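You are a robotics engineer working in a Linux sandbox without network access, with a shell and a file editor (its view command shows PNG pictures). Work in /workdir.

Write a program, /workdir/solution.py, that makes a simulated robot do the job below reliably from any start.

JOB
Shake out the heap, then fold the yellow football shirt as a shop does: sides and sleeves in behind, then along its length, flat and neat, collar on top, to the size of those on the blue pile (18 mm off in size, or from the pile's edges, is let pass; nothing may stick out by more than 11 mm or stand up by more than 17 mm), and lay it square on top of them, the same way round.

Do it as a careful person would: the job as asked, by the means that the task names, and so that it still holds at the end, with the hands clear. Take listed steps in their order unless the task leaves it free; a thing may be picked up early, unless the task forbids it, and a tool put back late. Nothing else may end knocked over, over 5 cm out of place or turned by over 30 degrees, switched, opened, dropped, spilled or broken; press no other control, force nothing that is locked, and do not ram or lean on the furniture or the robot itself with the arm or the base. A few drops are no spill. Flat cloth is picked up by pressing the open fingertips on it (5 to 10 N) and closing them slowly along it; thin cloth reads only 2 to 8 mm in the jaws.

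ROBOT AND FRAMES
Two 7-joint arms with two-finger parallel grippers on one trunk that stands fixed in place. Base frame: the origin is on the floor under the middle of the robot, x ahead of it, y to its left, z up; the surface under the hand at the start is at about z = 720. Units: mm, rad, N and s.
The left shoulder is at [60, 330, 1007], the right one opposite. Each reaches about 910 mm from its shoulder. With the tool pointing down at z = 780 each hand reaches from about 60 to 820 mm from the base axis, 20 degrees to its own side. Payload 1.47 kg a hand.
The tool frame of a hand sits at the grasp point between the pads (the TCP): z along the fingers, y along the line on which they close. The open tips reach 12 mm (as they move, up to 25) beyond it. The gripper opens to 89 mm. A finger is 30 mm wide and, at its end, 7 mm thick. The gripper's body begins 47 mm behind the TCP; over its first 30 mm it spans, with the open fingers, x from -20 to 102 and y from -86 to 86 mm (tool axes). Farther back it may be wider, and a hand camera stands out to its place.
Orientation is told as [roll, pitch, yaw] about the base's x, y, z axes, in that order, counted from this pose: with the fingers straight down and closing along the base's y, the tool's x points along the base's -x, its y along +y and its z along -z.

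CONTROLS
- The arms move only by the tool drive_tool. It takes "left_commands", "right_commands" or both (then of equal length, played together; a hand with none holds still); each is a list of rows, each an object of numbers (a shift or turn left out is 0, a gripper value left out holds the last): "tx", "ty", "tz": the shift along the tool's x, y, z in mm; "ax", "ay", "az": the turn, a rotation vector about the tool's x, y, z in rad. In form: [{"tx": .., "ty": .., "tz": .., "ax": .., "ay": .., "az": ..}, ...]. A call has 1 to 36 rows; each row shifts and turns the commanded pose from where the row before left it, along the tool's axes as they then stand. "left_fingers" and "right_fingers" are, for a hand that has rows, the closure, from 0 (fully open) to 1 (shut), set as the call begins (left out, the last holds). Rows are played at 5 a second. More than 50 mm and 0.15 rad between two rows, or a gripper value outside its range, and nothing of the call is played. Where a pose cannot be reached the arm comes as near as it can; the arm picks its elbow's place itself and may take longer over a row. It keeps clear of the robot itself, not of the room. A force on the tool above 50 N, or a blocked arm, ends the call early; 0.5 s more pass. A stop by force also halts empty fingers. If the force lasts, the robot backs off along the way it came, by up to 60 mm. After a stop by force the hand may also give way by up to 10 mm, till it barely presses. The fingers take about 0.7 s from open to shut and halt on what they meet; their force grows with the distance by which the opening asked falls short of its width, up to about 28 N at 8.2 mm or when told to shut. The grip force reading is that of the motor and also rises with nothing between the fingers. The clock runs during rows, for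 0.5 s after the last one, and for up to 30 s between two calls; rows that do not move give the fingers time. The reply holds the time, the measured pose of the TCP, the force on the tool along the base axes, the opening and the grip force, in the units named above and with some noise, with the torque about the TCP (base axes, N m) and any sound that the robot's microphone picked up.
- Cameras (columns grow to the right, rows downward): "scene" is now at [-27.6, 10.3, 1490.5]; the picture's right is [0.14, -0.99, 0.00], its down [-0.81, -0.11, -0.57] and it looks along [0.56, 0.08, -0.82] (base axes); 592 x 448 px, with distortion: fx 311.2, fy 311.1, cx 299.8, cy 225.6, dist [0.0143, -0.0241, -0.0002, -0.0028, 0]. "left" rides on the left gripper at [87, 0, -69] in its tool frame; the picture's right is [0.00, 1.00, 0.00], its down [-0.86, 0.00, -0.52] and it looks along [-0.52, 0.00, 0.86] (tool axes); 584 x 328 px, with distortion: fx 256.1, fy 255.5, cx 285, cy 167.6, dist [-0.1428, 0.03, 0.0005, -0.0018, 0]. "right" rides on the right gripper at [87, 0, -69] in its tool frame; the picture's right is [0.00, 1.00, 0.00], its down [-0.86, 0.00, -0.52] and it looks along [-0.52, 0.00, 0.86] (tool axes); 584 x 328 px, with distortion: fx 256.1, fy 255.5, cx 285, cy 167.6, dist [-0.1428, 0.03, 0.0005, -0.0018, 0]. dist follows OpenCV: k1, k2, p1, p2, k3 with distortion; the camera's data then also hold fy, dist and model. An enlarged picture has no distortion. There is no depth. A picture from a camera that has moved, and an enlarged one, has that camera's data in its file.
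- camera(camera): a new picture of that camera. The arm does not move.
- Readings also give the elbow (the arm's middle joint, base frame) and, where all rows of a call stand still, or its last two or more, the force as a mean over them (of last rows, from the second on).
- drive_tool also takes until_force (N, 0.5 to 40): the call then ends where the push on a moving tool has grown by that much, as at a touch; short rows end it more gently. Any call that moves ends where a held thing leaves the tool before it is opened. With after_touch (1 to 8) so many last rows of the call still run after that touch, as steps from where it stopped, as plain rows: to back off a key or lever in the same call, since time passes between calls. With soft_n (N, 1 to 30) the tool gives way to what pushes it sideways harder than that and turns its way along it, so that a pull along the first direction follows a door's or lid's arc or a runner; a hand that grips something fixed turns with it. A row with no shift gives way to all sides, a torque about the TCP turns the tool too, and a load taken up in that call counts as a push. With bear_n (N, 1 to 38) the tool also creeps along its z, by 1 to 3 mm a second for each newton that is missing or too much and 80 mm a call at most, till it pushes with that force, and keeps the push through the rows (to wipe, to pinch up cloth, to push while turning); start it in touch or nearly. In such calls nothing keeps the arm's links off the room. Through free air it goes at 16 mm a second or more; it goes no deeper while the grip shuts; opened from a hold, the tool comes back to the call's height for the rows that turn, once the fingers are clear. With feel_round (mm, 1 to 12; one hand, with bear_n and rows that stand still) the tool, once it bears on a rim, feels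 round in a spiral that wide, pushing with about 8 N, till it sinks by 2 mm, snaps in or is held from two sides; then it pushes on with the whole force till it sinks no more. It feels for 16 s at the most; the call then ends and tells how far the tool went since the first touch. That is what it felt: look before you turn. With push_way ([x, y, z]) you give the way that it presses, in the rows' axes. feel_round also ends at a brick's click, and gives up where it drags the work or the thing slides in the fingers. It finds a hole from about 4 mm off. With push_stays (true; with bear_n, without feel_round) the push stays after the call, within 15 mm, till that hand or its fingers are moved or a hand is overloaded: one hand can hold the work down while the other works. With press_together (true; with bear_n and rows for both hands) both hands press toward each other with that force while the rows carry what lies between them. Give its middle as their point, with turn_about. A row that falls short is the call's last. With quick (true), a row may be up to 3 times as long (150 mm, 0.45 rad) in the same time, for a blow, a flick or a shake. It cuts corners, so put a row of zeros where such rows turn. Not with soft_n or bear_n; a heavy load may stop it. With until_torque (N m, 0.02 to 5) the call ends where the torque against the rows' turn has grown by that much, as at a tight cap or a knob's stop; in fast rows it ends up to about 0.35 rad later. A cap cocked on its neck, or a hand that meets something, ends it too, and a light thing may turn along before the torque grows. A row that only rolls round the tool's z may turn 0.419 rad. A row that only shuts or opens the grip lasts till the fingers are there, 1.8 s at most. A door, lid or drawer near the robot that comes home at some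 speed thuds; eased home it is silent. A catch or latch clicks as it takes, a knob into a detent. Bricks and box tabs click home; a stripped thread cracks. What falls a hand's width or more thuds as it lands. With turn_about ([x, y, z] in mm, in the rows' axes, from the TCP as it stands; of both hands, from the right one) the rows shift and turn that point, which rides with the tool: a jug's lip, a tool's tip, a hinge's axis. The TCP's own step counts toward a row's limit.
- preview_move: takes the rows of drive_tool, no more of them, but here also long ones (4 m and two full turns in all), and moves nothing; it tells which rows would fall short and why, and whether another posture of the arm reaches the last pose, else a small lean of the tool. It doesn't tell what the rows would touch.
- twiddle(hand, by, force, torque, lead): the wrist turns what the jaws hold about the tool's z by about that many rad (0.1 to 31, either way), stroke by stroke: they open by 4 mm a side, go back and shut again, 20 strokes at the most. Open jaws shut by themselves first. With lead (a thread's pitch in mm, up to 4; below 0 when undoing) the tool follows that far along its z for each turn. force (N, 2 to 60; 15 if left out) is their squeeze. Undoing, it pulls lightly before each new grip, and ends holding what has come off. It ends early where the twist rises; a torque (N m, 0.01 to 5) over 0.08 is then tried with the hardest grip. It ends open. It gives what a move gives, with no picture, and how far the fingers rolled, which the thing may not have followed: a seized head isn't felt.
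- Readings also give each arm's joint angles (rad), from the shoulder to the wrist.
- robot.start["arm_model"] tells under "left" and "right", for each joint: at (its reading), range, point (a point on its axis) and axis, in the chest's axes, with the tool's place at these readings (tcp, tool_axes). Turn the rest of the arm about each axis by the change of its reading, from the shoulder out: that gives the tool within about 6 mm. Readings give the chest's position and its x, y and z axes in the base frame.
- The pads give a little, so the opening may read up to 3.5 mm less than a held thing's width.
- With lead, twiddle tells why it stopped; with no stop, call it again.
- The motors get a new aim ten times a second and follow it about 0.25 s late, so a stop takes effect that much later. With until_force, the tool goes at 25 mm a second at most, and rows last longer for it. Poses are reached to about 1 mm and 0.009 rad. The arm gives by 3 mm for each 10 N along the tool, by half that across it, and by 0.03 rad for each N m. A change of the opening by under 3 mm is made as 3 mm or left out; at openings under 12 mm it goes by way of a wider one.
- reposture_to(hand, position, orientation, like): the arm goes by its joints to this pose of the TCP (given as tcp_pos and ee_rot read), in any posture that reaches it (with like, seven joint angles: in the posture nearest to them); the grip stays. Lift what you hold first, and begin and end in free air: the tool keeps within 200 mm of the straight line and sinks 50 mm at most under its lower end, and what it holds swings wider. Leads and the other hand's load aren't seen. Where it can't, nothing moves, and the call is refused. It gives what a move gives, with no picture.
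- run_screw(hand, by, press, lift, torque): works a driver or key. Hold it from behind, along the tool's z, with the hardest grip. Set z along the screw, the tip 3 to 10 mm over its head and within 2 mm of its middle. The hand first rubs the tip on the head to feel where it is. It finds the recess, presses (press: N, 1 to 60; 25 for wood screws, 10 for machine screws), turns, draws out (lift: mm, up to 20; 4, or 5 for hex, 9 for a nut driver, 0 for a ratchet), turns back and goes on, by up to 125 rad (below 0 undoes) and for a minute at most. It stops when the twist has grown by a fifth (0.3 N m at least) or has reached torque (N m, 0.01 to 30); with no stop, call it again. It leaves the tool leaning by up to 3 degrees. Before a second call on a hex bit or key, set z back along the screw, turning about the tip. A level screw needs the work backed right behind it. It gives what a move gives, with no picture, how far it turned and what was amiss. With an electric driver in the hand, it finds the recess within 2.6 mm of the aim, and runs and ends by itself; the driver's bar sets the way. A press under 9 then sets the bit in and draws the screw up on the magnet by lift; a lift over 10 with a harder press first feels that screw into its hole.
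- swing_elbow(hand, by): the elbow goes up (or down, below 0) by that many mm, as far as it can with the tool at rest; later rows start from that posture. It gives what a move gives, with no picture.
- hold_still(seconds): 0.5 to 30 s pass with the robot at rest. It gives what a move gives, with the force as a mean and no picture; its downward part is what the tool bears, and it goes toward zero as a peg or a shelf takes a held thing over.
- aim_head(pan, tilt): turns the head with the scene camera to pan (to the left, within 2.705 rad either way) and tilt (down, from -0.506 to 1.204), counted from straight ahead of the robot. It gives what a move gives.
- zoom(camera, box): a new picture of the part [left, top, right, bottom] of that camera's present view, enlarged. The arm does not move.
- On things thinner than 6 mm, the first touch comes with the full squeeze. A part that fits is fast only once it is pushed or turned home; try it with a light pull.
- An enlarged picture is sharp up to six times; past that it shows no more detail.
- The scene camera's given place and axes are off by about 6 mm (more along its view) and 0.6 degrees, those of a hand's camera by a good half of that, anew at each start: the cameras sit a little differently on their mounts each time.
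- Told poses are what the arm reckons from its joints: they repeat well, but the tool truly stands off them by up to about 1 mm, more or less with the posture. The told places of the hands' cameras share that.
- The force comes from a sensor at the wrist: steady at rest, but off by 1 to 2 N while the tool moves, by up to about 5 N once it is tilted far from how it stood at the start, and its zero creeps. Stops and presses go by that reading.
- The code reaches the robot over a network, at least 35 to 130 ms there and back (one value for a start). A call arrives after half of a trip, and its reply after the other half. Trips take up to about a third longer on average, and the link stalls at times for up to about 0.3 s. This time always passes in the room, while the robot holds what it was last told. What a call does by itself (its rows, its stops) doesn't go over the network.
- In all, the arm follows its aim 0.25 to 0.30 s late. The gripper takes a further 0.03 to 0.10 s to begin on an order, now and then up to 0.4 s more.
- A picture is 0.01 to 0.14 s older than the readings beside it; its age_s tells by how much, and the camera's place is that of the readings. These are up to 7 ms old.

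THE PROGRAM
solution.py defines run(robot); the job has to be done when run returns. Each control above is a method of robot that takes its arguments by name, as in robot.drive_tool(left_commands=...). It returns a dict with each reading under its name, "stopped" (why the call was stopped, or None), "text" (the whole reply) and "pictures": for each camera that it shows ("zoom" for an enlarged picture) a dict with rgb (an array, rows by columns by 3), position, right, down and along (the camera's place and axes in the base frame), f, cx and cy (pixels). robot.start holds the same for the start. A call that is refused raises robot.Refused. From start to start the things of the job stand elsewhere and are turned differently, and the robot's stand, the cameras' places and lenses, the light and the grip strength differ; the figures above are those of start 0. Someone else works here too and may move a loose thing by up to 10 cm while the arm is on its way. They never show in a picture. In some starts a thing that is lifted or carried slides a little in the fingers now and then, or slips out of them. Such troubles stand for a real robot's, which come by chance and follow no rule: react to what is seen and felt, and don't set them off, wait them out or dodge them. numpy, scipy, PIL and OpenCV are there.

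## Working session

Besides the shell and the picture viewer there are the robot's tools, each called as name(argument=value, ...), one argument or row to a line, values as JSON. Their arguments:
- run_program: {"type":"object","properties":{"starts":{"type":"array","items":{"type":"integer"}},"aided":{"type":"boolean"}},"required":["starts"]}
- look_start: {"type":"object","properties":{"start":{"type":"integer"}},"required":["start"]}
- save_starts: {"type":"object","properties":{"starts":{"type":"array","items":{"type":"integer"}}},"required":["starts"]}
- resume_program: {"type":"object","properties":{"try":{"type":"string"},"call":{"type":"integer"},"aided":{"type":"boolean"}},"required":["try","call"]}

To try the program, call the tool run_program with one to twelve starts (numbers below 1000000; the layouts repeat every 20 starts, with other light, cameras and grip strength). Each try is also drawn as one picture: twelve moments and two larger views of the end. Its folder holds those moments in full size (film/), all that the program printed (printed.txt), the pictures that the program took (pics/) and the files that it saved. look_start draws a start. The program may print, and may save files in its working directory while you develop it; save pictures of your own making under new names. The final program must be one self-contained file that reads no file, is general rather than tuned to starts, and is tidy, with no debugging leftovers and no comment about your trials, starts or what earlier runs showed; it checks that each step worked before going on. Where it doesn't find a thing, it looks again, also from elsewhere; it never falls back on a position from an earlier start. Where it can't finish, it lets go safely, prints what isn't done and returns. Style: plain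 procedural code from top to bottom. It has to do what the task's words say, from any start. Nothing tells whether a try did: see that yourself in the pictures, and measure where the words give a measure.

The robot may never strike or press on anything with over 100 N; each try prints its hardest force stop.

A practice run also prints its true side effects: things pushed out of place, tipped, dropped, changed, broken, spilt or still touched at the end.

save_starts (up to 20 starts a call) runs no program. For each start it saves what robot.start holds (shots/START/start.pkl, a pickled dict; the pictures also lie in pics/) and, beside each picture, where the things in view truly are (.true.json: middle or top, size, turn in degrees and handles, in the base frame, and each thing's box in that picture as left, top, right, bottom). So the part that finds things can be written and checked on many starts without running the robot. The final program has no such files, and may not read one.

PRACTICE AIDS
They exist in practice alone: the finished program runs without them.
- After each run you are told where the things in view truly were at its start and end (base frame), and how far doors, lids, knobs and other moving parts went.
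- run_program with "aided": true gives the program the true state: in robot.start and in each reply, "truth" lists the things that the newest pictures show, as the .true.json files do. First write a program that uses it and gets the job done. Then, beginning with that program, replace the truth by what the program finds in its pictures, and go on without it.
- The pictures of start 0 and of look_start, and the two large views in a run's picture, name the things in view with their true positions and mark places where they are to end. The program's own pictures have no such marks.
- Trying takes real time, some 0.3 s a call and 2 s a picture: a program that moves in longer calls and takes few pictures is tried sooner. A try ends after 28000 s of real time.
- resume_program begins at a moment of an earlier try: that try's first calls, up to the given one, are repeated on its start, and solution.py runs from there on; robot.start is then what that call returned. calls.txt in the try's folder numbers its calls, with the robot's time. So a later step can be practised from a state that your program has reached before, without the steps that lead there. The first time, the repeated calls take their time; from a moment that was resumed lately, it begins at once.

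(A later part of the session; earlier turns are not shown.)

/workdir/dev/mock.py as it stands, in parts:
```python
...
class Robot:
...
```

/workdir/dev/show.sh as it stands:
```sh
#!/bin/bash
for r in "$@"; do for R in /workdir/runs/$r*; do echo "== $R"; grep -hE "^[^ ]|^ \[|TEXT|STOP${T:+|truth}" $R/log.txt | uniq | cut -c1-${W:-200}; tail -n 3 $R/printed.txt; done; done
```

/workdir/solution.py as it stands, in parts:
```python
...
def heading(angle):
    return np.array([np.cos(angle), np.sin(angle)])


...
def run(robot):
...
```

```bash
cd /workdir/dev; cat mock.py; ls ../runs/040_start17/v*.png | wc -l; ./show.sh 040_start17 | grep -vE "shut|TEXT" | cut -c1-150 | head -70
```

```text
"""Kinematic stand-in for the robot: checks row limits and joint limits, renders a flat picture of the table."""
import sys, os, copy, pickle, importlib.util
import numpy as np, cv2
from PIL import Image
from scipy.spatial.transform import Rotation as Rot
import kin
class Refused(Exception): pass
def jac(h,q):
    m=kin.D['arm_model'][h]; R=np.eye(3); t=np.zeros(3); P=[];A=[]
    for i in range(7):
        p=np.array(m['point'][i]); a=np.array(m['axis'][i]); a=a/np.linalg.norm(a)
        P.append(R@p+t); A.append(R@a)
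        Q=kin.rotm(a,q[i]-m['at'][i]); t=t+R@(p-Q@p); R=R@Q
    e=R@np.array(m['tcp'])+t
    J=np.array([np.r_[np.cross(a,e-p),200*a] for p,a in zip(P,A)]).T
    E=Rot.from_matrix(R@np.array(m['tool_axes']).T).as_matrix()
    return e+[0,0,1007],E,J,np.array(P)+[0,0,1007]
class Robot:
    Refused=Refused
    def __init__(s,start,tex):
        s.start=pickle.load(open(f'/workdir/shots/{start}/start.pkl','rb'))
        s.q={h:np.array(s.start[h+'_joint angles']) for h in ('left','right')}
        s.cmd={h:jac(h,s.q[h])[:2] for h in s.q}; s.open={h:88.8 for h in s.q}; s.t=0; s.tex=tex; s.k=0; s.n=0
        s.head=s.start['head pan, tilt']
    def read(s,text=''):
        r={'time':s.t,'stopped':None,'text':text,'pictures':{},'head pan, tilt':s.head}
        for h in s.q:
            p,R,_,P=jac(h,s.q[h])
            r[h+'_tcp_pos']=np.round(p,1).tolist(); r[h+'_ee_rot']=np.round(Rot.from_matrix(R@kin.DOWN).as_euler('xyz'),3).tolist()
            r[h+'_ft_force']=[0,0,0.];r[h+'_mean force']=[0,0,0.]; r[h+'_opening']=s.open[h]; r[h+'_gripper_force']=0.
            r[h+'_joint angles']=np.round(s.q[h],2).tolist(); r[h+'_elbow']=np.round(P[3]).tolist()
        return r
    def solve(s,h,p,R):
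        q=s.q[h].copy(); rg=np.array(kin.D['arm_model'][h]['range'])
        for it in range(25):
            e,E,J,P=jac(h,q); err=np.r_[p-e,200*Rot.from_matrix(R@E.T).as_rotvec()]
            if np.linalg.norm(err)<0.2: break
            q=np.clip(q+J.T@np.linalg.solve(J@J.T+20*np.eye(6),err),rg[:,0],rg[:,1])
        dq=np.abs(q-s.q[h]).max(); s.q[h]=q
        msg=''
        if np.linalg.norm(err)>3: msg+=f' {h} SHORT {np.linalg.norm(err):.0f} at {np.round(p)} q {np.round(q,2)}'
        if h=='right' and P[2:,1].min()<-480: msg+=f' right arm near WALL {np.round(P[2:,1].min())}'
        if dq>0.6: msg+=f' {h} FAST joint {dq:.2f} at {np.round(p)}'
        return msg
    def drive_tool(s,quick=False,**a):
        s.n+=1; n=0; out=''
        for h in s.q:
            rows=a.get(h+'_commands')
            if not rows: continue
            n=len(rows); assert n<=36
            if h+'_fingers' in a:
                assert 0<=a[h+'_fingers']<=1
                s.open[h]=max(4.0,88.8*(1-a[h+'_fingers']))
            p,R=s.cmd[h]; first=''
            for r in rows:
                t=np.array([r.get(k,0) for k in('tx','ty','tz')]); w=np.array([r.get(k,0) for k in('ax','ay','az')])
                k=3 if quick else 1
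                if np.linalg.norm(t)>50*k or np.linalg.norm(w)>0.15*k: raise Refused(f'row too long {t} {w}')
                p=p+R@t; R=R@Rot.from_rotvec(w).as_matrix()
                m=s.solve(h,p,R); first=first or m
            out+=first
            s.cmd[h]=jac(h,s.q[h])[:2] if first else (p,R)
        s.t+=0.2*n+0.6
        if out: print('call',s.n,out)
        r=s.read()
        if 'bear_n' in a:
            for h in s.q: r[h+'_ft_force']=[0,0,a['bear_n']]
        return r
    def reposture_to(s,hand,position,orientation,like=None):
        s.n+=1; R=Rot.from_euler('xyz',orientation).as_matrix()@kin.DOWN
        q,e=kin.ik(hand,np.array(position,float),R,np.array(like if like is not None else s.q[hand]))
        if e>2: raise Refused('unreachable')
        s.q[hand]=q; s.cmd[hand]=jac(hand,q)[:2]; s.t+=2
        return s.read()
    def hold_still(s,seconds): s.n+=1; s.t+=seconds; return s.read()
    def swing_elbow(s,hand,by): s.n+=1; return s.read()
    def aim_head(s,pan,tilt): s.n+=1; s.t+=1; return s.read()
    def picture(s,camera):
        pic=dict(s.start['pictures'][camera]); H,W=pic['rgb'].shape[:2]
        if camera!='scene':
            p,R=jac(camera,s.q[camera])[:2]
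            pic.update(position=p+R@[87,0,-69],right=R@[0,1,0],down=R@[-.856,0,-.517],along=R@[-.517,0,.856])
        pic['dist']=np.zeros(5)
        return pic,H,W
    def render(s,pic,H,W):
        v,u=np.mgrid[:H,:W]
        d=pic['along']+((u-pic['cx'])/pic['f'])[...,None]*pic['right']+((v-pic['cy'])/pic.get('fy',pic['f']))[...,None]*pic['down']
        P=pic['position']+d*((724-pic['position'][2])/np.minimum(d[...,2],-1e-3))[...,None]
        tex=s.tex[min(max(s.k-1,0),len(s.tex)-1)]; c=2.0*400/tex.shape[0]
        pic['rgb']=cv2.remap(tex,((720-P[...,1])/c).astype(np.float32),((900-P[...,0])/c).astype(np.float32),cv2.INTER_LINEAR,borderValue=(150,150,150))
        return pic
    def camera(s,camera):
        s.n+=1; s.k+=1
        return {'stopped':None,'text':'taken','pictures':{camera:s.render(*s.picture(camera))}}
    def zoom(s,camera,box):
        s.n+=1; pic,H,W=s.picture(camera); l,t,r,b=box
        assert 0<=l<r<=W and 0<=t<b<=H,box
        k=min(W/(r-l),H/(b-t))
        pic.update(f=pic['f']*k,cx=(pic['cx']-(l+r)/2)*k+W/2,cy=(pic['cy']-(t+b)/2)*k+H/2); pic.pop('fy'); pic.pop('dist')
        return {'stopped':None,'text':'taken','pictures':{'zoom':s.render(pic,H,W)}}
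if __name__=='__main__':
    tex=[np.array(Image.open(f).convert('RGB')) for f in sys.argv[2:]]
    os.system('rm -rf /tmp/mock; mkdir -p /tmp/mock'); os.chdir('/tmp/mock')
    spec=importlib.util.spec_from_file_location('sol','/workdir/solution.py'); m=importlib.util.module_from_spec(spec); spec.loader.exec_module(m)
    r=Robot(int(sys.argv[1]),tex); m.run(r); print('done',r.n,'calls',round(r.t),'s')
14
== /workdir/runs/040_start17
look 1 call 3 t 4.1
state heap area 30288.0 number 320.0
look 2 call 16 t 27.2
state drawn area 53368.0 number 1180.0
taut 485.518 5.0
look 3 call 35 t 61.7
state away area 59292.0 number 0.0
fit 0.685 474.653
held [] free []
taut 442.507 4.3
look 4 call 54 t 97.9
state away area 70824.0 number 2044.0
fit 0.666 437.728
held [] free []
taut 491.761 5.3
look 5 call 74 t 132.7
state away area 58888.0 number 0.0
fit 0.688 493.524
held [] free []
taut 570.029 2.1
look 6 call 97 t 166.0
state away area 88332.0 number 2100.0
fit 0.778 541.749
held [] free []
taut 551.060 4.5
look 7 call 116 t 200.6
state away area 129064.0 number 2172.0
fit 0.940 538.017
held [('sleeve', 1), ('sleeve', -1)] free [('hem', 1), ('hem', -1)]
taut 570 5.199
look 8 call 137 t 238.7
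state crosswise area 121464.0 number 0.0
crosswise (([487.67, -33.11]), ([0.07, 1.  ])) [347.97 349.83 349.83 348.11 346.11 346.11 345.97 345.97] [  0.3  351.18] misfit 61.741
MISSED [0.0, 6.3]
look 9 call 147 t 261.9
state crosswise area 121392.0 number 0.0
crosswise (([491.81, -27.61]), ([0.06, 1.  ])) [351.57 351.94 351.94 351.94 349.82 351.82 349.82 349.82] [ -4.03 349.16] misfit 63.150
look 10 call 159 t 287.6
state crosswise area 167972.0 number 0.0
crosswise (([492.61, -18.38]), ([0.02, 1.  ])) [351.12 349.12 349.12 347.12 345.12 343.12 343.12 343.12] [-12.42 467.32] misfit 12.0
look 11 call 162 t 291.4
fold 1 tip ((257.208), (362.627)) edge 175.277 line 94 97.426 neck [-13.22 466.12]
look 12 call 173 t 316.9
fold -1 tip ((-231.907), (356.239)) edge -132.747 line -52.133 -72.849 neck [ 24.44 472.81]
look 13 call 184 t 335.8
strip [[ -90.49  -92.6   -94.71  -98.82  -98.93 -101.03 -101.14  -99.25  -99.36  -97.47  -99.57]
 [  92.52   96.41   96.3    96.19   98.09   97.98   97.87   99.76   99.65  103.54   97.44]] [ -2.12 479.59]
pile (([ 437.49, -210.69]), ([0.91, 0.42]))
pile (([ 434.4, -209.8]), ([0.89, 0.45]))
look 14 call 202 t 361.8
packet (([498., 337.]), ([0., 1.])) 205.0 239.000
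```

```bash
cd /workdir/dev; cat > mockall.py <<'EOF'
import sys; sys.path.insert(0,'/workdir/dev')
import mock, numpy as np, os, importlib.util
from PIL import Image
R='/workdir/runs/040_start17/'
tex=[np.array(Image.open(R+'v%02d.png'%k).convert('RGB')) for k in (1,2,2,3,3,7,8,10,11,12,13,14,14)]
os.system('rm -rf /tmp/mock; mkdir -p /tmp/mock'); os.chdir('/tmp/mock')
spec=importlib.util.spec_from_file_location('sol','/workdir/solution.py'); m=importlib.util.module_from_spec(spec); spec.loader.exec_module(m)
r=mock.Robot(0,tex)
look=m.look; n=[0]
def look2(*a,**k):
    n[0]+=1; r.tex=[tex[min(n[0]-1,len(tex)-1)]]; return look(*a,**k)
m.look=look2
m.find_pile=lambda: (np.array([float(sys.argv[1]),float(sys.argv[2])]), m.heading(np.radians(float(sys.argv[3]))))
m.run(r); print('done',r.n,r.t)
EOF
time python3 mockall.py 436 -213 25 2>&1 | tail -20; grep -hE "^[^ ]" /tmp/mock/log.txt | cut -c1-160 | grep -v shut
```

```text
Not done: the shirt doesn't lie on the pile
done 212 287.20000000000016
look 1 call 4 t 5.0
state heap area 28796.0 number 144.0
look 2 call 18 t 26.200
state lifted area 53188.0 number 1040.0
look 3 call 32 t 47.4
state drawn area 53188.0 number 1040.0
taut 564 0.0
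look 4 call 57 t 76.399
state away area 59184.0 number 0.0
fit 0.681 473.621
held [] free []
look 5 call 71 t 97.999
state drawn area 59184.0 number 0.0
taut 564 0.0
look 6 call 94 t 125.599
state away area 128772.0 number 1972.0
fit 0.933 535.808
held [('sleeve', 1), ('sleeve', -1)] free [('hem', 1), ('hem', -1)]
taut 564 0.0
look 7 call 116 t 157.200
state crosswise area 121448.0 number 0.0
crosswise 0 (([487.65, -33.24]), ([0.07, 1.  ])) [348.11 349.83 348.11 348.11 346.11 346.11 345.84] [  0.28 351.31] misfit 61.741 [(3720.0), (3596.0)]
look 8 call 129 t 173.800
state crosswise area 167840.0 number 0.0
crosswise 0 (([492.8 , -18.25]), ([0.01, 1.  ])) [351.08 349.08 349.08 347.08 345.05 343.08 343.08] [-14.24 465.3 ] misfit 12.0 [(6152.0), (6852.0)]
look 9 call 133 t 178.800
fold 1 tip ((256.668), (361.623)) edge 175.279 line 94 95.893 neck [-15.13 464.4 ]
look 10 call 146 t 197.400
fold -1 tip ((-231.077), (355.948)) edge -133.310 line -52.652 -72.192 neck [ 25.19 471.21]
look 11 call 159 t 217.200
strip [[-90.97 -91.08 -95.18 -97.28 -99.38 -99.48 -99.58 -99.68 -99.79 -97.89 -97.99]
look 12 call 174 t 241.200
packet (([499., 336.]), ([0., 1.])) [(203.0), (237.000)]
faults ["the shirt doesn't lie on the pile"]
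real	0m8.670s
user	0m8.566s
sys	0m0.395s
```

run_program(
  starts=[20,22,25,26,27,29,30,33,35,37,38,39],
  aided=true,
)

```text
start 20: the program crashed; ended at 723 s after 405 calls; force stops 0; side effects: kit shirt is still touched; picture: runs/045_start20/film.png
truly, at the start (base frame, mm): yellow football shirt middle [451.0, 50.0, 755.0], its own corners (two of the hem, then the upper outer ends) [[532.0, 45.0, 722.0], [456.0, 27.0, 721.0], [434.0, 148.0, 721.0], [512.0, -23.0, 723.0]], the middle of its top edge [360.0, 103.0, 721.0], 17% lying open; folded blue shirt middle [477.0, -218.0, 751.0], turned -115.0 degrees; folded blue shirt middle [471.0, -220.0, 730.0], turned -118.0 degrees
truly, at the end (base frame, mm): yellow football shirt middle [488.0, 150.0, 1051.0], its own corners (two of the hem, then the upper outer ends) [[502.0, 305.0, 820.0], [502.0, -20.0, 820.0], [490.0, -128.0, 1161.0], [484.0, 428.0, 1175.0]], the middle of its top edge [464.0, 153.0, 1077.0], 12% lying open
Traceback (most recent call last):
  File "solution.py", line 785, in run
    if not shake_out():
           ~~~~~~~~~^^
  File "solution.py", line 657, in shake_out
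    width, misses, pulls = hang_up(), 0, 0
                           ~~~~~~~^^
  File "solution.py", line 538, in hang_up
    return width if move(pair(HANG, 1170, width, 0)) and shake(HANDS) else 0
                                                         ~~~~~^^^^^^^
  File "solution.py", line 489, in shake
    return move(down, down, up, up, down, down, up, step=100) and holds(hands)
           ~~~~^^^^^^^^^^^^^^^^^^^^^^^^^^^^^^^^^^^^^^^^^^^^^^
  File "solution.py", line 152, in move
    return play(paths, fingers, **({"quick": True} if quick else {}), **options)
  File "solution.py", line 121, in play
    reply = call("drive_tool", **args, **options)
  File "solution.py", line 50, in call
    dbg_call(name, args, reply)  #DBG
    ~~~~~~~~^^^^^^^^^^^^^^^^^^^
  File "solution.py", line 830, in dbg_call
    if r['time'] - S.setdefault('t0', r['time']) > S.get('limit', 1e9): raise RuntimeError('time')
                                                                        ^^^^^^^^^^^^^^^^^^^^^^^^^^
RuntimeError: time

start 22: the program crashed; ended at 724 s after 388 calls; force stops 0; side effects: none; picture: runs/045_start22/film.png
truly, at the start (base frame, mm): yellow football shirt middle [451.0, 50.0, 755.0], its own corners (two of the hem, then the upper outer ends) [[532.0, 45.0, 722.0], [456.0, 27.0, 721.0], [434.0, 148.0, 721.0], [512.0, -23.0, 723.0]], the middle of its top edge [360.0, 103.0, 721.0], 17% lying open; folded blue shirt middle [458.0, -218.0, 751.0], turned -99.0 degrees; folded blue shirt middle [455.0, -232.0, 730.0], turned -101.0 degrees
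truly, at the end (base frame, mm): yellow football shirt middle [477.0, 344.0, 727.0], its own corners (two of the hem, then the upper outer ends) [[646.0, 194.0, 722.0], [301.0, 173.0, 724.0], [214.0, 393.0, 726.0], [736.0, 403.0, 727.0]], the middle of its top edge [480.0, 440.0, 722.0], 57% lying open; leaflet middle [881.0, 410.0, 853.0], turned -87.0 degrees; folded blue shirt middle [458.0, -218.0, 751.0], turned -99.0 degrees; folded blue shirt middle [455.0, -232.0, 730.0], turned -101.0 degrees
Traceback (most recent call last):
  File "solution.py", line 785, in run
    if not shake_out():
           ~~~~~~~~~^^
  File "solution.py", line 616, in shake_out
    mask, number = look(state == "crosswise")
                   ~~~~^^^^^^^^^^^^^^^^^^^^^^
  File "solution.py", line 318, in look
    park()
    ~~~~^^
  File "solution.py", line 233, in park
    call("reposture_to", hand=h, like=joints, **pose)
    ~~~~^^^^^^^^^^^^^^^^^^^^^^^^^^^^^^^^^^^^^^^^^^^^^
  File "solution.py", line 50, in call
    dbg_call(name, args, reply)  #DBG
    ~~~~~~~~^^^^^^^^^^^^^^^^^^^
  File "solution.py", line 830, in dbg_call
    if r['time'] - S.setdefault('t0', r['time']) > S.get('limit', 1e9): raise RuntimeError('time')
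                                                                        ^^^^^^^^^^^^^^^^^^^^^^^^^^
RuntimeError: time

start 25: the program crashed; ended at 684 s after 378 calls; force stops 0; side effects: none; picture: runs/045_start25/film.png
truly, at the start (base frame, mm): yellow football shirt middle [469.0, 70.0, 755.0], its own corners (two of the hem, then the upper outer ends) [[388.0, 74.0, 722.0], [464.0, 93.0, 721.0], [486.0, -28.0, 721.0], [408.0, 143.0, 723.0]], the middle of its top edge [560.0, 17.0, 721.0], 17% lying open; folded blue shirt middle [530.0, -375.0, 751.0], turned -88.0 degrees; folded blue shirt middle [528.0, -382.0, 730.0], turned -91.0 degrees
truly, at the end (base frame, mm): yellow football shirt middle [489.0, 317.0, 727.0], its own corners (two of the hem, then the upper outer ends) [[593.0, 123.0, 722.0], [277.0, 208.0, 722.0], [242.0, 403.0, 731.0], [755.0, 308.0, 726.0]], the middle of its top edge [516.0, 438.0, 722.0], 62% lying open; leaflet middle [890.0, 410.0, 853.0], turned -86.0 degrees
Traceback (most recent call last):
  File "solution.py", line 785, in run
    if not shake_out():
           ~~~~~~~~~^^
  File "solution.py", line 641, in shake_out
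    pull_shoulders(P, pose, (15, 20, 12)[pulls])
    ~~~~~~~~~~~~~~^^^^^^^^^^^^^^^^^^^^^^^^^^^^^^
  File "solution.py", line 565, in pull_shoulders
    if pinch(spots):
       ~~~~~^^^^^^^
  File "solution.py", line 196, in pinch
    if move(above(140), above(60), step=110, fingers={h: closure for h in spots}) and move(above(9), step=26):
       ~~~~^^^^^^^^^^^^^^^^^^^^^^^^^^^^^^^^^^^^^^^^^^^^^^^^^^^^^^^^^^^^^^^^^^^^^^
  File "solution.py", line 152, in move
    return play(paths, fingers, **({"quick": True} if quick else {}), **options)
  File "solution.py", line 121, in play
    reply = call("drive_tool", **args, **options)
  File "solution.py", line 50, in call
    dbg_call(name, args, reply)  #DBG
    ~~~~~~~~^^^^^^^^^^^^^^^^^^^
  File "solution.py", line 829, in dbg_call
    if S.get('bad', 0) > 8: raise RuntimeError('too many')
                            ^^^^^^^^^^^^^^^^^^^^^^^^^^^^^^
RuntimeError: too many

start 26: the program ran to its end; ended at 411 s after 218 calls; force stops 0; side effects: none; picture: runs/045_start26/film.png
truly, at the start (base frame, mm): yellow football shirt middle [469.0, 70.0, 755.0], its own corners (two of the hem, then the upper outer ends) [[388.0, 75.0, 722.0], [464.0, 93.0, 721.0], [486.0, -28.0, 721.0], [408.0, 143.0, 723.0]], the middle of its top edge [560.0, 17.0, 721.0], 17% lying open; folded blue shirt middle [490.0, -333.0, 751.0], turned -107.0 degrees
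truly, at the end (base frame, mm): yellow football shirt middle [456.0, -324.0, 775.0], its own corners (two of the hem, then the upper outer ends) [[615.0, -323.0, 780.0], [571.0, -433.0, 781.0], [442.0, -288.0, 767.0], [456.0, -352.0, 789.0]], the middle of its top edge [540.0, -360.0, 773.0], 27% lying open; folded blue shirt middle [490.0, -333.0, 751.0], turned -107.0 degrees; folded blue shirt middle [486.0, -342.0, 730.0], turned -109.0 degrees
The shirt lies folded on the pile.

start 27: the program crashed; ended at 723 s after 400 calls; force stops 0; side effects: none; picture: runs/045_start27/film.png
truly, at the start (base frame, mm): yellow football shirt middle [469.0, 70.0, 755.0], its own corners (two of the hem, then the upper outer ends) [[388.0, 74.0, 722.0], [464.0, 93.0, 721.0], [486.0, -28.0, 721.0], [408.0, 143.0, 723.0]], the middle of its top edge [560.0, 17.0, 721.0], 17% lying open; folded blue shirt middle [478.0, -322.0, 751.0], turned -107.0 degrees; folded blue shirt middle [474.0, -330.0, 730.0], turned -109.0 degrees
truly, at the end (base frame, mm): yellow football shirt middle [476.0, 157.0, 727.0], its own corners (two of the hem, then the upper outer ends) [[636.0, 18.0, 722.0], [308.0, -16.0, 722.0], [207.0, 193.0, 734.0], [745.0, 195.0, 737.0]], the middle of its top edge [477.0, 267.0, 722.0], 59% lying open; leaflet middle [891.0, 410.0, 853.0], turned -86.0 degrees
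Traceback (most recent call last):
  File "solution.py", line 785, in run
    if not shake_out():
           ~~~~~~~~~^^
  File "solution.py", line 661, in shake_out
    release(HANDS)
    ~~~~~~~^^^^^^^
  File "solution.py", line 209, in release
    move({h: (tips(h) - 90 * aim(h)[1][:, 2], None, yaw_and_lean(h)[1]) for h in hands})
    ~~~~^^^^^^^^^^^^^^^^^^^^^^^^^^^^^^^^^^^^^^^^^^^^^^^^^^^^^^^^^^^^^^^^^^^^^^^^^^^^^^^^
  File "solution.py", line 152, in move
    return play(paths, fingers, **({"quick": True} if quick else {}), **options)
  File "solution.py", line 121, in play
    reply = call("drive_tool", **args, **options)
  File "solution.py", line 50, in call
    dbg_call(name, args, reply)  #DBG
    ~~~~~~~~^^^^^^^^^^^^^^^^^^^
  File "solution.py", line 830, in dbg_call
    if r['time'] - S.setdefault('t0', r['time']) > S.get('limit', 1e9): raise RuntimeError('time')
                                                                        ^^^^^^^^^^^^^^^^^^^^^^^^^^
RuntimeError: time

start 29: the program crashed; ended at 725 s after 382 calls; force stops 0; side effects: kit shirt is still touched; picture: runs/045_start29/film.png
truly, at the start (base frame, mm): yellow football shirt middle [469.0, 70.0, 755.0], its own corners (two of the hem, then the upper outer ends) [[388.0, 75.0, 722.0], [464.0, 93.0, 721.0], [486.0, -28.0, 721.0], [408.0, 143.0, 723.0]], the middle of its top edge [560.0, 17.0, 721.0], 17% lying open; folded blue shirt middle [602.0, -393.0, 751.0], turned -86.0 degrees
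truly, at the end (base frame, mm): yellow football shirt middle [475.0, 361.0, 733.0], its own corners (two of the hem, then the upper outer ends) [[512.0, 455.0, 753.0], [429.0, 454.0, 752.0], [486.0, 401.0, 736.0], [435.0, 369.0, 731.0]], the middle of its top edge [467.0, 457.0, 722.0], 24% lying open; leaflet middle [882.0, 410.0, 853.0], turned -87.0 degrees
Traceback (most recent call last):
  File "solution.py", line 788, in run
    if not (fold_side(1) and fold_side(-1) and fold_half()):
                                               ~~~~~~~~~^^
  File "solution.py", line 712, in fold_half
    done = move(*(pair(p, z, width + 6, angle) for p, z in arc(start, end, 26, 0.85)), step=30) and holds(HANDS)
           ~~~~^^^^^^^^^^^^^^^^^^^^^^^^^^^^^^^^^^^^^^^^^^^^^^^^^^^^^^^^^^^^^^^^^^^^^^^^^^^^^^^^
  File "solution.py", line 152, in move
    return play(paths, fingers, **({"quick": True} if quick else {}), **options)
  File "solution.py", line 121, in play
    reply = call("drive_tool", **args, **options)
  File "solution.py", line 50, in call
    dbg_call(name, args, reply)  #DBG
    ~~~~~~~~^^^^^^^^^^^^^^^^^^^
  File "solution.py", line 830, in dbg_call
    if r['time'] - S.setdefault('t0', r['time']) > S.get('limit', 1e9): raise RuntimeError('time')
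                                                                        ^^^^^^^^^^^^^^^^^^^^^^^^^^
RuntimeError: time

start 30: the program crashed; ended at 725 s after 356 calls; force stops 0; side effects: kit shirt is still touched; picture: runs/045_start30/film.png
truly, at the start (base frame, mm): yellow football shirt middle [469.0, 70.0, 755.0], its own corners (two of the hem, then the upper outer ends) [[388.0, 74.0, 722.0], [464.0, 93.0, 721.0], [486.0, -28.0, 721.0], [408.0, 143.0, 723.0]], the middle of its top edge [560.0, 17.0, 721.0], 17% lying open; folded blue shirt middle [485.0, -308.0, 751.0], turned -83.0 degrees; folded blue shirt middle [487.0, -311.0, 730.0], turned -85.0 degrees
truly, at the end (base frame, mm): yellow football shirt middle [477.0, 227.0, 725.0], its own corners (two of the hem, then the upper outer ends) [[642.0, -11.0, 722.0], [316.0, -18.0, 722.0], [219.0, 340.0, 725.0], [733.0, 347.0, 731.0]], the middle of its top edge [477.0, 423.0, 729.0], 90% lying open; leaflet middle [882.0, 410.0, 853.0], turned -87.0 degrees
Traceback (most recent call last):
  File "solution.py", line 785, in run
    if not shake_out():
           ~~~~~~~~~^^
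  File "solution.py", line 641, in shake_out
    pull_shoulders(P, pose, (15, 20, 12)[pulls])
    ~~~~~~~~~~~~~~^^^^^^^^^^^^^^^^^^^^^^^^^^^^^^
  File "solution.py", line 569, in pull_shoulders
    move(*(crosswise(hem + v, height, 200) for v, height in path), step=18)
    ~~~~^^^^^^^^^^^^^^^^^^^^^^^^^^^^^^^^^^^^^^^^^^^^^^^^^^^^^^^^^^^^^^^^^^^
  File "solution.py", line 152, in move
    return play(paths, fingers, **({"quick": True} if quick else {}), **options)
  File "solution.py", line 121, in play
    reply = call("drive_tool", **args, **options)
  File "solution.py", line 50, in call
    dbg_call(name, args, reply)  #DBG
    ~~~~~~~~^^^^^^^^^^^^^^^^^^^
  File "solution.py", line 830, in dbg_call
    if r['time'] - S.setdefault('t0', r['time']) > S.get('limit', 1e9): raise RuntimeError('time')
                                                                        ^^^^^^^^^^^^^^^^^^^^^^^^^^
RuntimeError: time

start 33: the program crashed; ended at 723 s after 375 calls; force stops 0; side effects: kit shirt is still touched; picture: runs/045_start33/film.png
truly, at the start (base frame, mm): yellow football shirt middle [469.0, 70.0, 755.0], its own corners (two of the hem, then the upper outer ends) [[388.0, 74.0, 722.0], [464.0, 93.0, 721.0], [486.0, -28.0, 721.0], [408.0, 143.0, 723.0]], the middle of its top edge [560.0, 17.0, 721.0], 17% lying open
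truly, at the end (base frame, mm): yellow football shirt middle [487.0, 157.0, 1041.0], its own corners (two of the hem, then the upper outer ends) [[444.0, 100.0, 943.0], [482.0, -125.0, 1147.0], [492.0, 30.0, 824.0], [487.0, 439.0, 1179.0]], the middle of its top edge [490.0, 299.0, 922.0], 17% lying open
Traceback (most recent call last):
  File "solution.py", line 785, in run
    if not shake_out():
           ~~~~~~~~~^^
  File "solution.py", line 657, in shake_out
    width, misses, pulls = hang_up(), 0, 0
                           ~~~~~~~^^
  File "solution.py", line 538, in hang_up
    return width if move(pair(HANG, 1170, width, 0)) and shake(HANDS) else 0
                                                         ~~~~~^^^^^^^
  File "solution.py", line 489, in shake
    return move(down, down, up, up, down, down, up, step=100) and holds(hands)
           ~~~~^^^^^^^^^^^^^^^^^^^^^^^^^^^^^^^^^^^^^^^^^^^^^^
  File "solution.py", line 152, in move
    return play(paths, fingers, **({"quick": True} if quick else {}), **options)
  File "solution.py", line 121, in play
    reply = call("drive_tool", **args, **options)
  File "solution.py", line 50, in call
    dbg_call(name, args, reply)  #DBG
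    ~~~~~~~~^^^^^^^^^^^^^^^^^^^
  File "solution.py", line 830, in dbg_call
    if r['time'] - S.setdefault('t0', r['time']) > S.get('limit', 1e9): raise RuntimeError('time')
                                                                        ^^^^^^^^^^^^^^^^^^^^^^^^^^
RuntimeError: time

start 35: the program crashed; ended at 726 s after 382 calls; force stops 0; side effects: kit shirt is still touched; picture: runs/045_start35/film.png
truly, at the start (base frame, mm): yellow football shirt middle [451.0, 50.0, 755.0], its own corners (two of the hem, then the upper outer ends) [[532.0, 45.0, 722.0], [456.0, 27.0, 721.0], [434.0, 148.0, 721.0], [512.0, -23.0, 723.0]], the middle of its top edge [360.0, 103.0, 721.0], 17% lying open; folded blue shirt middle [446.0, -213.0, 751.0], turned -91.0 degrees; folded blue shirt middle [444.0, -222.0, 730.0], turned -93.0 degrees
truly, at the end (base frame, mm): yellow football shirt middle [461.0, 84.0, 1083.0], its own corners (two of the hem, then the upper outer ends) [[493.0, 152.0, 1011.0], [491.0, 104.0, 837.0], [388.0, 67.0, 866.0], [437.0, 85.0, 1381.0]], the middle of its top edge [451.0, 46.0, 1113.0], 11% lying open; folded blue shirt middle [446.0, -213.0, 751.0], turned -91.0 degrees; folded blue shirt middle [444.0, -222.0, 730.0], turned -93.0 degrees
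Traceback (most recent call last):
  File "solution.py", line 785, in run
    if not shake_out():
           ~~~~~~~~~^^
  File "solution.py", line 648, in shake_out
    if draw_out(P, corner, depth):
       ~~~~~~~~^^^^^^^^^^^^^^^^^^
  File "solution.py", line 499, in draw_out
    done = done and holds(["left"]) and shake(["left"])
                                        ~~~~~^^^^^^^^^^
  File "solution.py", line 489, in shake
    return move(down, down, up, up, down, down, up, step=100) and holds(hands)
           ~~~~^^^^^^^^^^^^^^^^^^^^^^^^^^^^^^^^^^^^^^^^^^^^^^
  File "solution.py", line 152, in move
    return play(paths, fingers, **({"quick": True} if quick else {}), **options)
  File "solution.py", line 121, in play
    reply = call("drive_tool", **args, **options)
  File "solution.py", line 50, in call
    dbg_call(name, args, reply)  #DBG
    ~~~~~~~~^^^^^^^^^^^^^^^^^^^
  File "solution.py", line 830, in dbg_call
    if r['time'] - S.setdefault('t0', r['time']) > S.get('limit', 1e9): raise RuntimeError('time')
                                                                        ^^^^^^^^^^^^^^^^^^^^^^^^^^
RuntimeError: time

start 37: the program crashed; ended at 723 s after 378 calls; force stops 0; side effects: kit shirt is still touched; picture: runs/045_start37/film.png
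truly, at the start (base frame, mm): yellow football shirt middle [451.0, 50.0, 755.0], its own corners (two of the hem, then the upper outer ends) [[532.0, 45.0, 722.0], [456.0, 27.0, 721.0], [434.0, 148.0, 721.0], [512.0, -23.0, 723.0]], the middle of its top edge [360.0, 103.0, 721.0], 17% lying open; folded blue shirt middle [436.0, -213.0, 751.0], turned -65.0 degrees; folded blue shirt middle [438.0, -221.0, 730.0], turned -67.0 degrees; leaflet middle [869.0, 410.0, 853.0], turned -90.0 degrees
truly, at the end (base frame, mm): yellow football shirt middle [491.0, 180.0, 727.0], its own corners (two of the hem, then the upper outer ends) [[656.0, -8.0, 728.0], [323.0, -11.0, 728.0], [226.0, 231.0, 726.0], [756.0, 240.0, 722.0]], the middle of its top edge [493.0, 283.0, 724.0], 59% lying open; leaflet middle [884.0, 411.0, 853.0], turned -86.0 degrees
Traceback (most recent call last):
  File "solution.py", line 785, in run
    if not shake_out():
           ~~~~~~~~~^^
  File "solution.py", line 641, in shake_out
    pull_shoulders(P, pose, (15, 20, 12)[pulls])
    ~~~~~~~~~~~~~~^^^^^^^^^^^^^^^^^^^^^^^^^^^^^^
  File "solution.py", line 565, in pull_shoulders
    if pinch(spots):
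       ~~~~~^^^^^^^
  File "solution.py", line 198, in pinch
    stay(spots, 2, {h: 1 for h in spots}, bear_n=6)
    ~~~~^^^^^^^^^^^^^^^^^^^^^^^^^^^^^^^^^^^^^^^^^^^
  File "solution.py", line 156, in stay
    return play({h: [aim(h)] * rows for h in hands}, fingers, **options)
  File "solution.py", line 121, in play
    reply = call("drive_tool", **args, **options)
  File "solution.py", line 50, in call
    dbg_call(name, args, reply)  #DBG
    ~~~~~~~~^^^^^^^^^^^^^^^^^^^
  File "solution.py", line 830, in dbg_call
    if r['time'] - S.setdefault('t0', r['time']) > S.get('limit', 1e9): raise RuntimeError('time')
                                                                        ^^^^^^^^^^^^^^^^^^^^^^^^^^
RuntimeError: time

start 38: the program crashed; ended at 725 s after 378 calls; force stops 0; side effects: none; picture: runs/045_start38/film.png
truly, at the start (base frame, mm): yellow football shirt middle [451.0, 50.0, 755.0], its own corners (two of the hem, then the upper outer ends) [[532.0, 45.0, 722.0], [456.0, 27.0, 721.0], [434.0, 148.0, 721.0], [512.0, -23.0, 723.0]], the middle of its top edge [360.0, 103.0, 721.0], 17% lying open; folded blue shirt middle [454.0, -230.0, 751.0], turned -95.0 degrees; folded blue shirt middle [451.0, -243.0, 730.0], turned -98.0 degrees
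truly, at the end (base frame, mm): yellow football shirt middle [508.0, 331.0, 733.0], its own corners (two of the hem, then the upper outer ends) [[536.0, 486.0, 724.0], [425.0, 433.0, 725.0], [526.0, 341.0, 739.0], [470.0, 338.0, 736.0]], the middle of its top edge [480.0, 425.0, 722.0], 26% lying open; folded blue shirt middle [454.0, -230.0, 751.0], turned -95.0 degrees; folded blue shirt middle [451.0, -243.0, 730.0], turned -98.0 degrees
Traceback (most recent call last):
  File "solution.py", line 796, in run
    if lay_on_pile(pile, attempt < 3):
       ~~~~~~~~~~~^^^^^^^^^^^^^^^^^^^
  File "solution.py", line 726, in lay_on_pile
    pose, *size = fit_box(GRID[look(True, TABLE + 14)[0]], heading(np.pi / 2))
                               ~~~~^^^^^^^^^^^^^^^^^^
  File "solution.py", line 318, in look
    park()
    ~~~~^^
  File "solution.py", line 233, in park
    call("reposture_to", hand=h, like=joints, **pose)
    ~~~~^^^^^^^^^^^^^^^^^^^^^^^^^^^^^^^^^^^^^^^^^^^^^
  File "solution.py", line 50, in call
    dbg_call(name, args, reply)  #DBG
    ~~~~~~~~^^^^^^^^^^^^^^^^^^^
  File "solution.py", line 830, in dbg_call
    if r['time'] - S.setdefault('t0', r['time']) > S.get('limit', 1e9): raise RuntimeError('time')
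                                                                        ^^^^^^^^^^^^^^^^^^^^^^^^^^
RuntimeError: time

start 39: the program crashed; ended at 723 s after 383 calls; force stops 0; side effects: kit shirt is still touched; picture: runs/045_start39/film.png
truly, at the start (base frame, mm): yellow football shirt middle [451.0, 50.0, 755.0], its own corners (two of the hem, then the upper outer ends) [[532.0, 45.0, 722.0], [456.0, 27.0, 721.0], [434.0, 148.0, 721.0], [512.0, -23.0, 723.0]], the middle of its top edge [360.0, 103.0, 721.0], 17% lying open; folded blue shirt middle [548.0, -313.0, 751.0], turned -95.0 degrees; folded blue shirt middle [545.0, -326.0, 730.0], turned -98.0 degrees
truly, at the end (base frame, mm): yellow football shirt middle [459.0, 307.0, 735.0], its own corners (two of the hem, then the upper outer ends) [[502.0, 354.0, 721.0], [435.0, 541.0, 735.0], [377.0, 307.0, 721.0], [531.0, 115.0, 723.0]], the middle of its top edge [390.0, 146.0, 732.0], 42% lying open; folded blue shirt middle [548.0, -313.0, 751.0], turned -95.0 degrees; folded blue shirt middle [545.0, -326.0, 730.0], turned -98.0 degrees; leaflet middle [884.0, 410.0, 853.0], turned -87.0 degrees
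Traceback (most recent call last):
  File "solution.py", line 785, in run
    if not shake_out():
           ~~~~~~~~~^^
  File "solution.py", line 648, in shake_out
    if draw_out(P, corner, depth):
       ~~~~~~~~^^^^^^^^^^^^^^^^^^
  File "solution.py", line 496, in draw_out
    if not pinch({"left": (corner + depth * way, jaw_yaw(way, 2.7))}):
           ~~~~~^^^^^^^^^^^^^^^^^^^^^^^^^^^^^^^^^^^^^^^^^^^^^^^^^^^^^
  File "solution.py", line 197, in pinch
    stay(spots, 4, bear_n=6)
    ~~~~^^^^^^^^^^^^^^^^^^^^
  File "solution.py", line 156, in stay
    return play({h: [aim(h)] * rows for h in hands}, fingers, **options)
  File "solution.py", line 121, in play
    reply = call("drive_tool", **args, **options)
  File "solution.py", line 50, in call
    dbg_call(name, args, reply)  #DBG
    ~~~~~~~~^^^^^^^^^^^^^^^^^^^
  File "solution.py", line 830, in dbg_call
    if r['time'] - S.setdefault('t0', r['time']) > S.get('limit', 1e9): raise RuntimeError('time')
                                                                        ^^^^^^^^^^^^^^^^^^^^^^^^^^
RuntimeError: time
```

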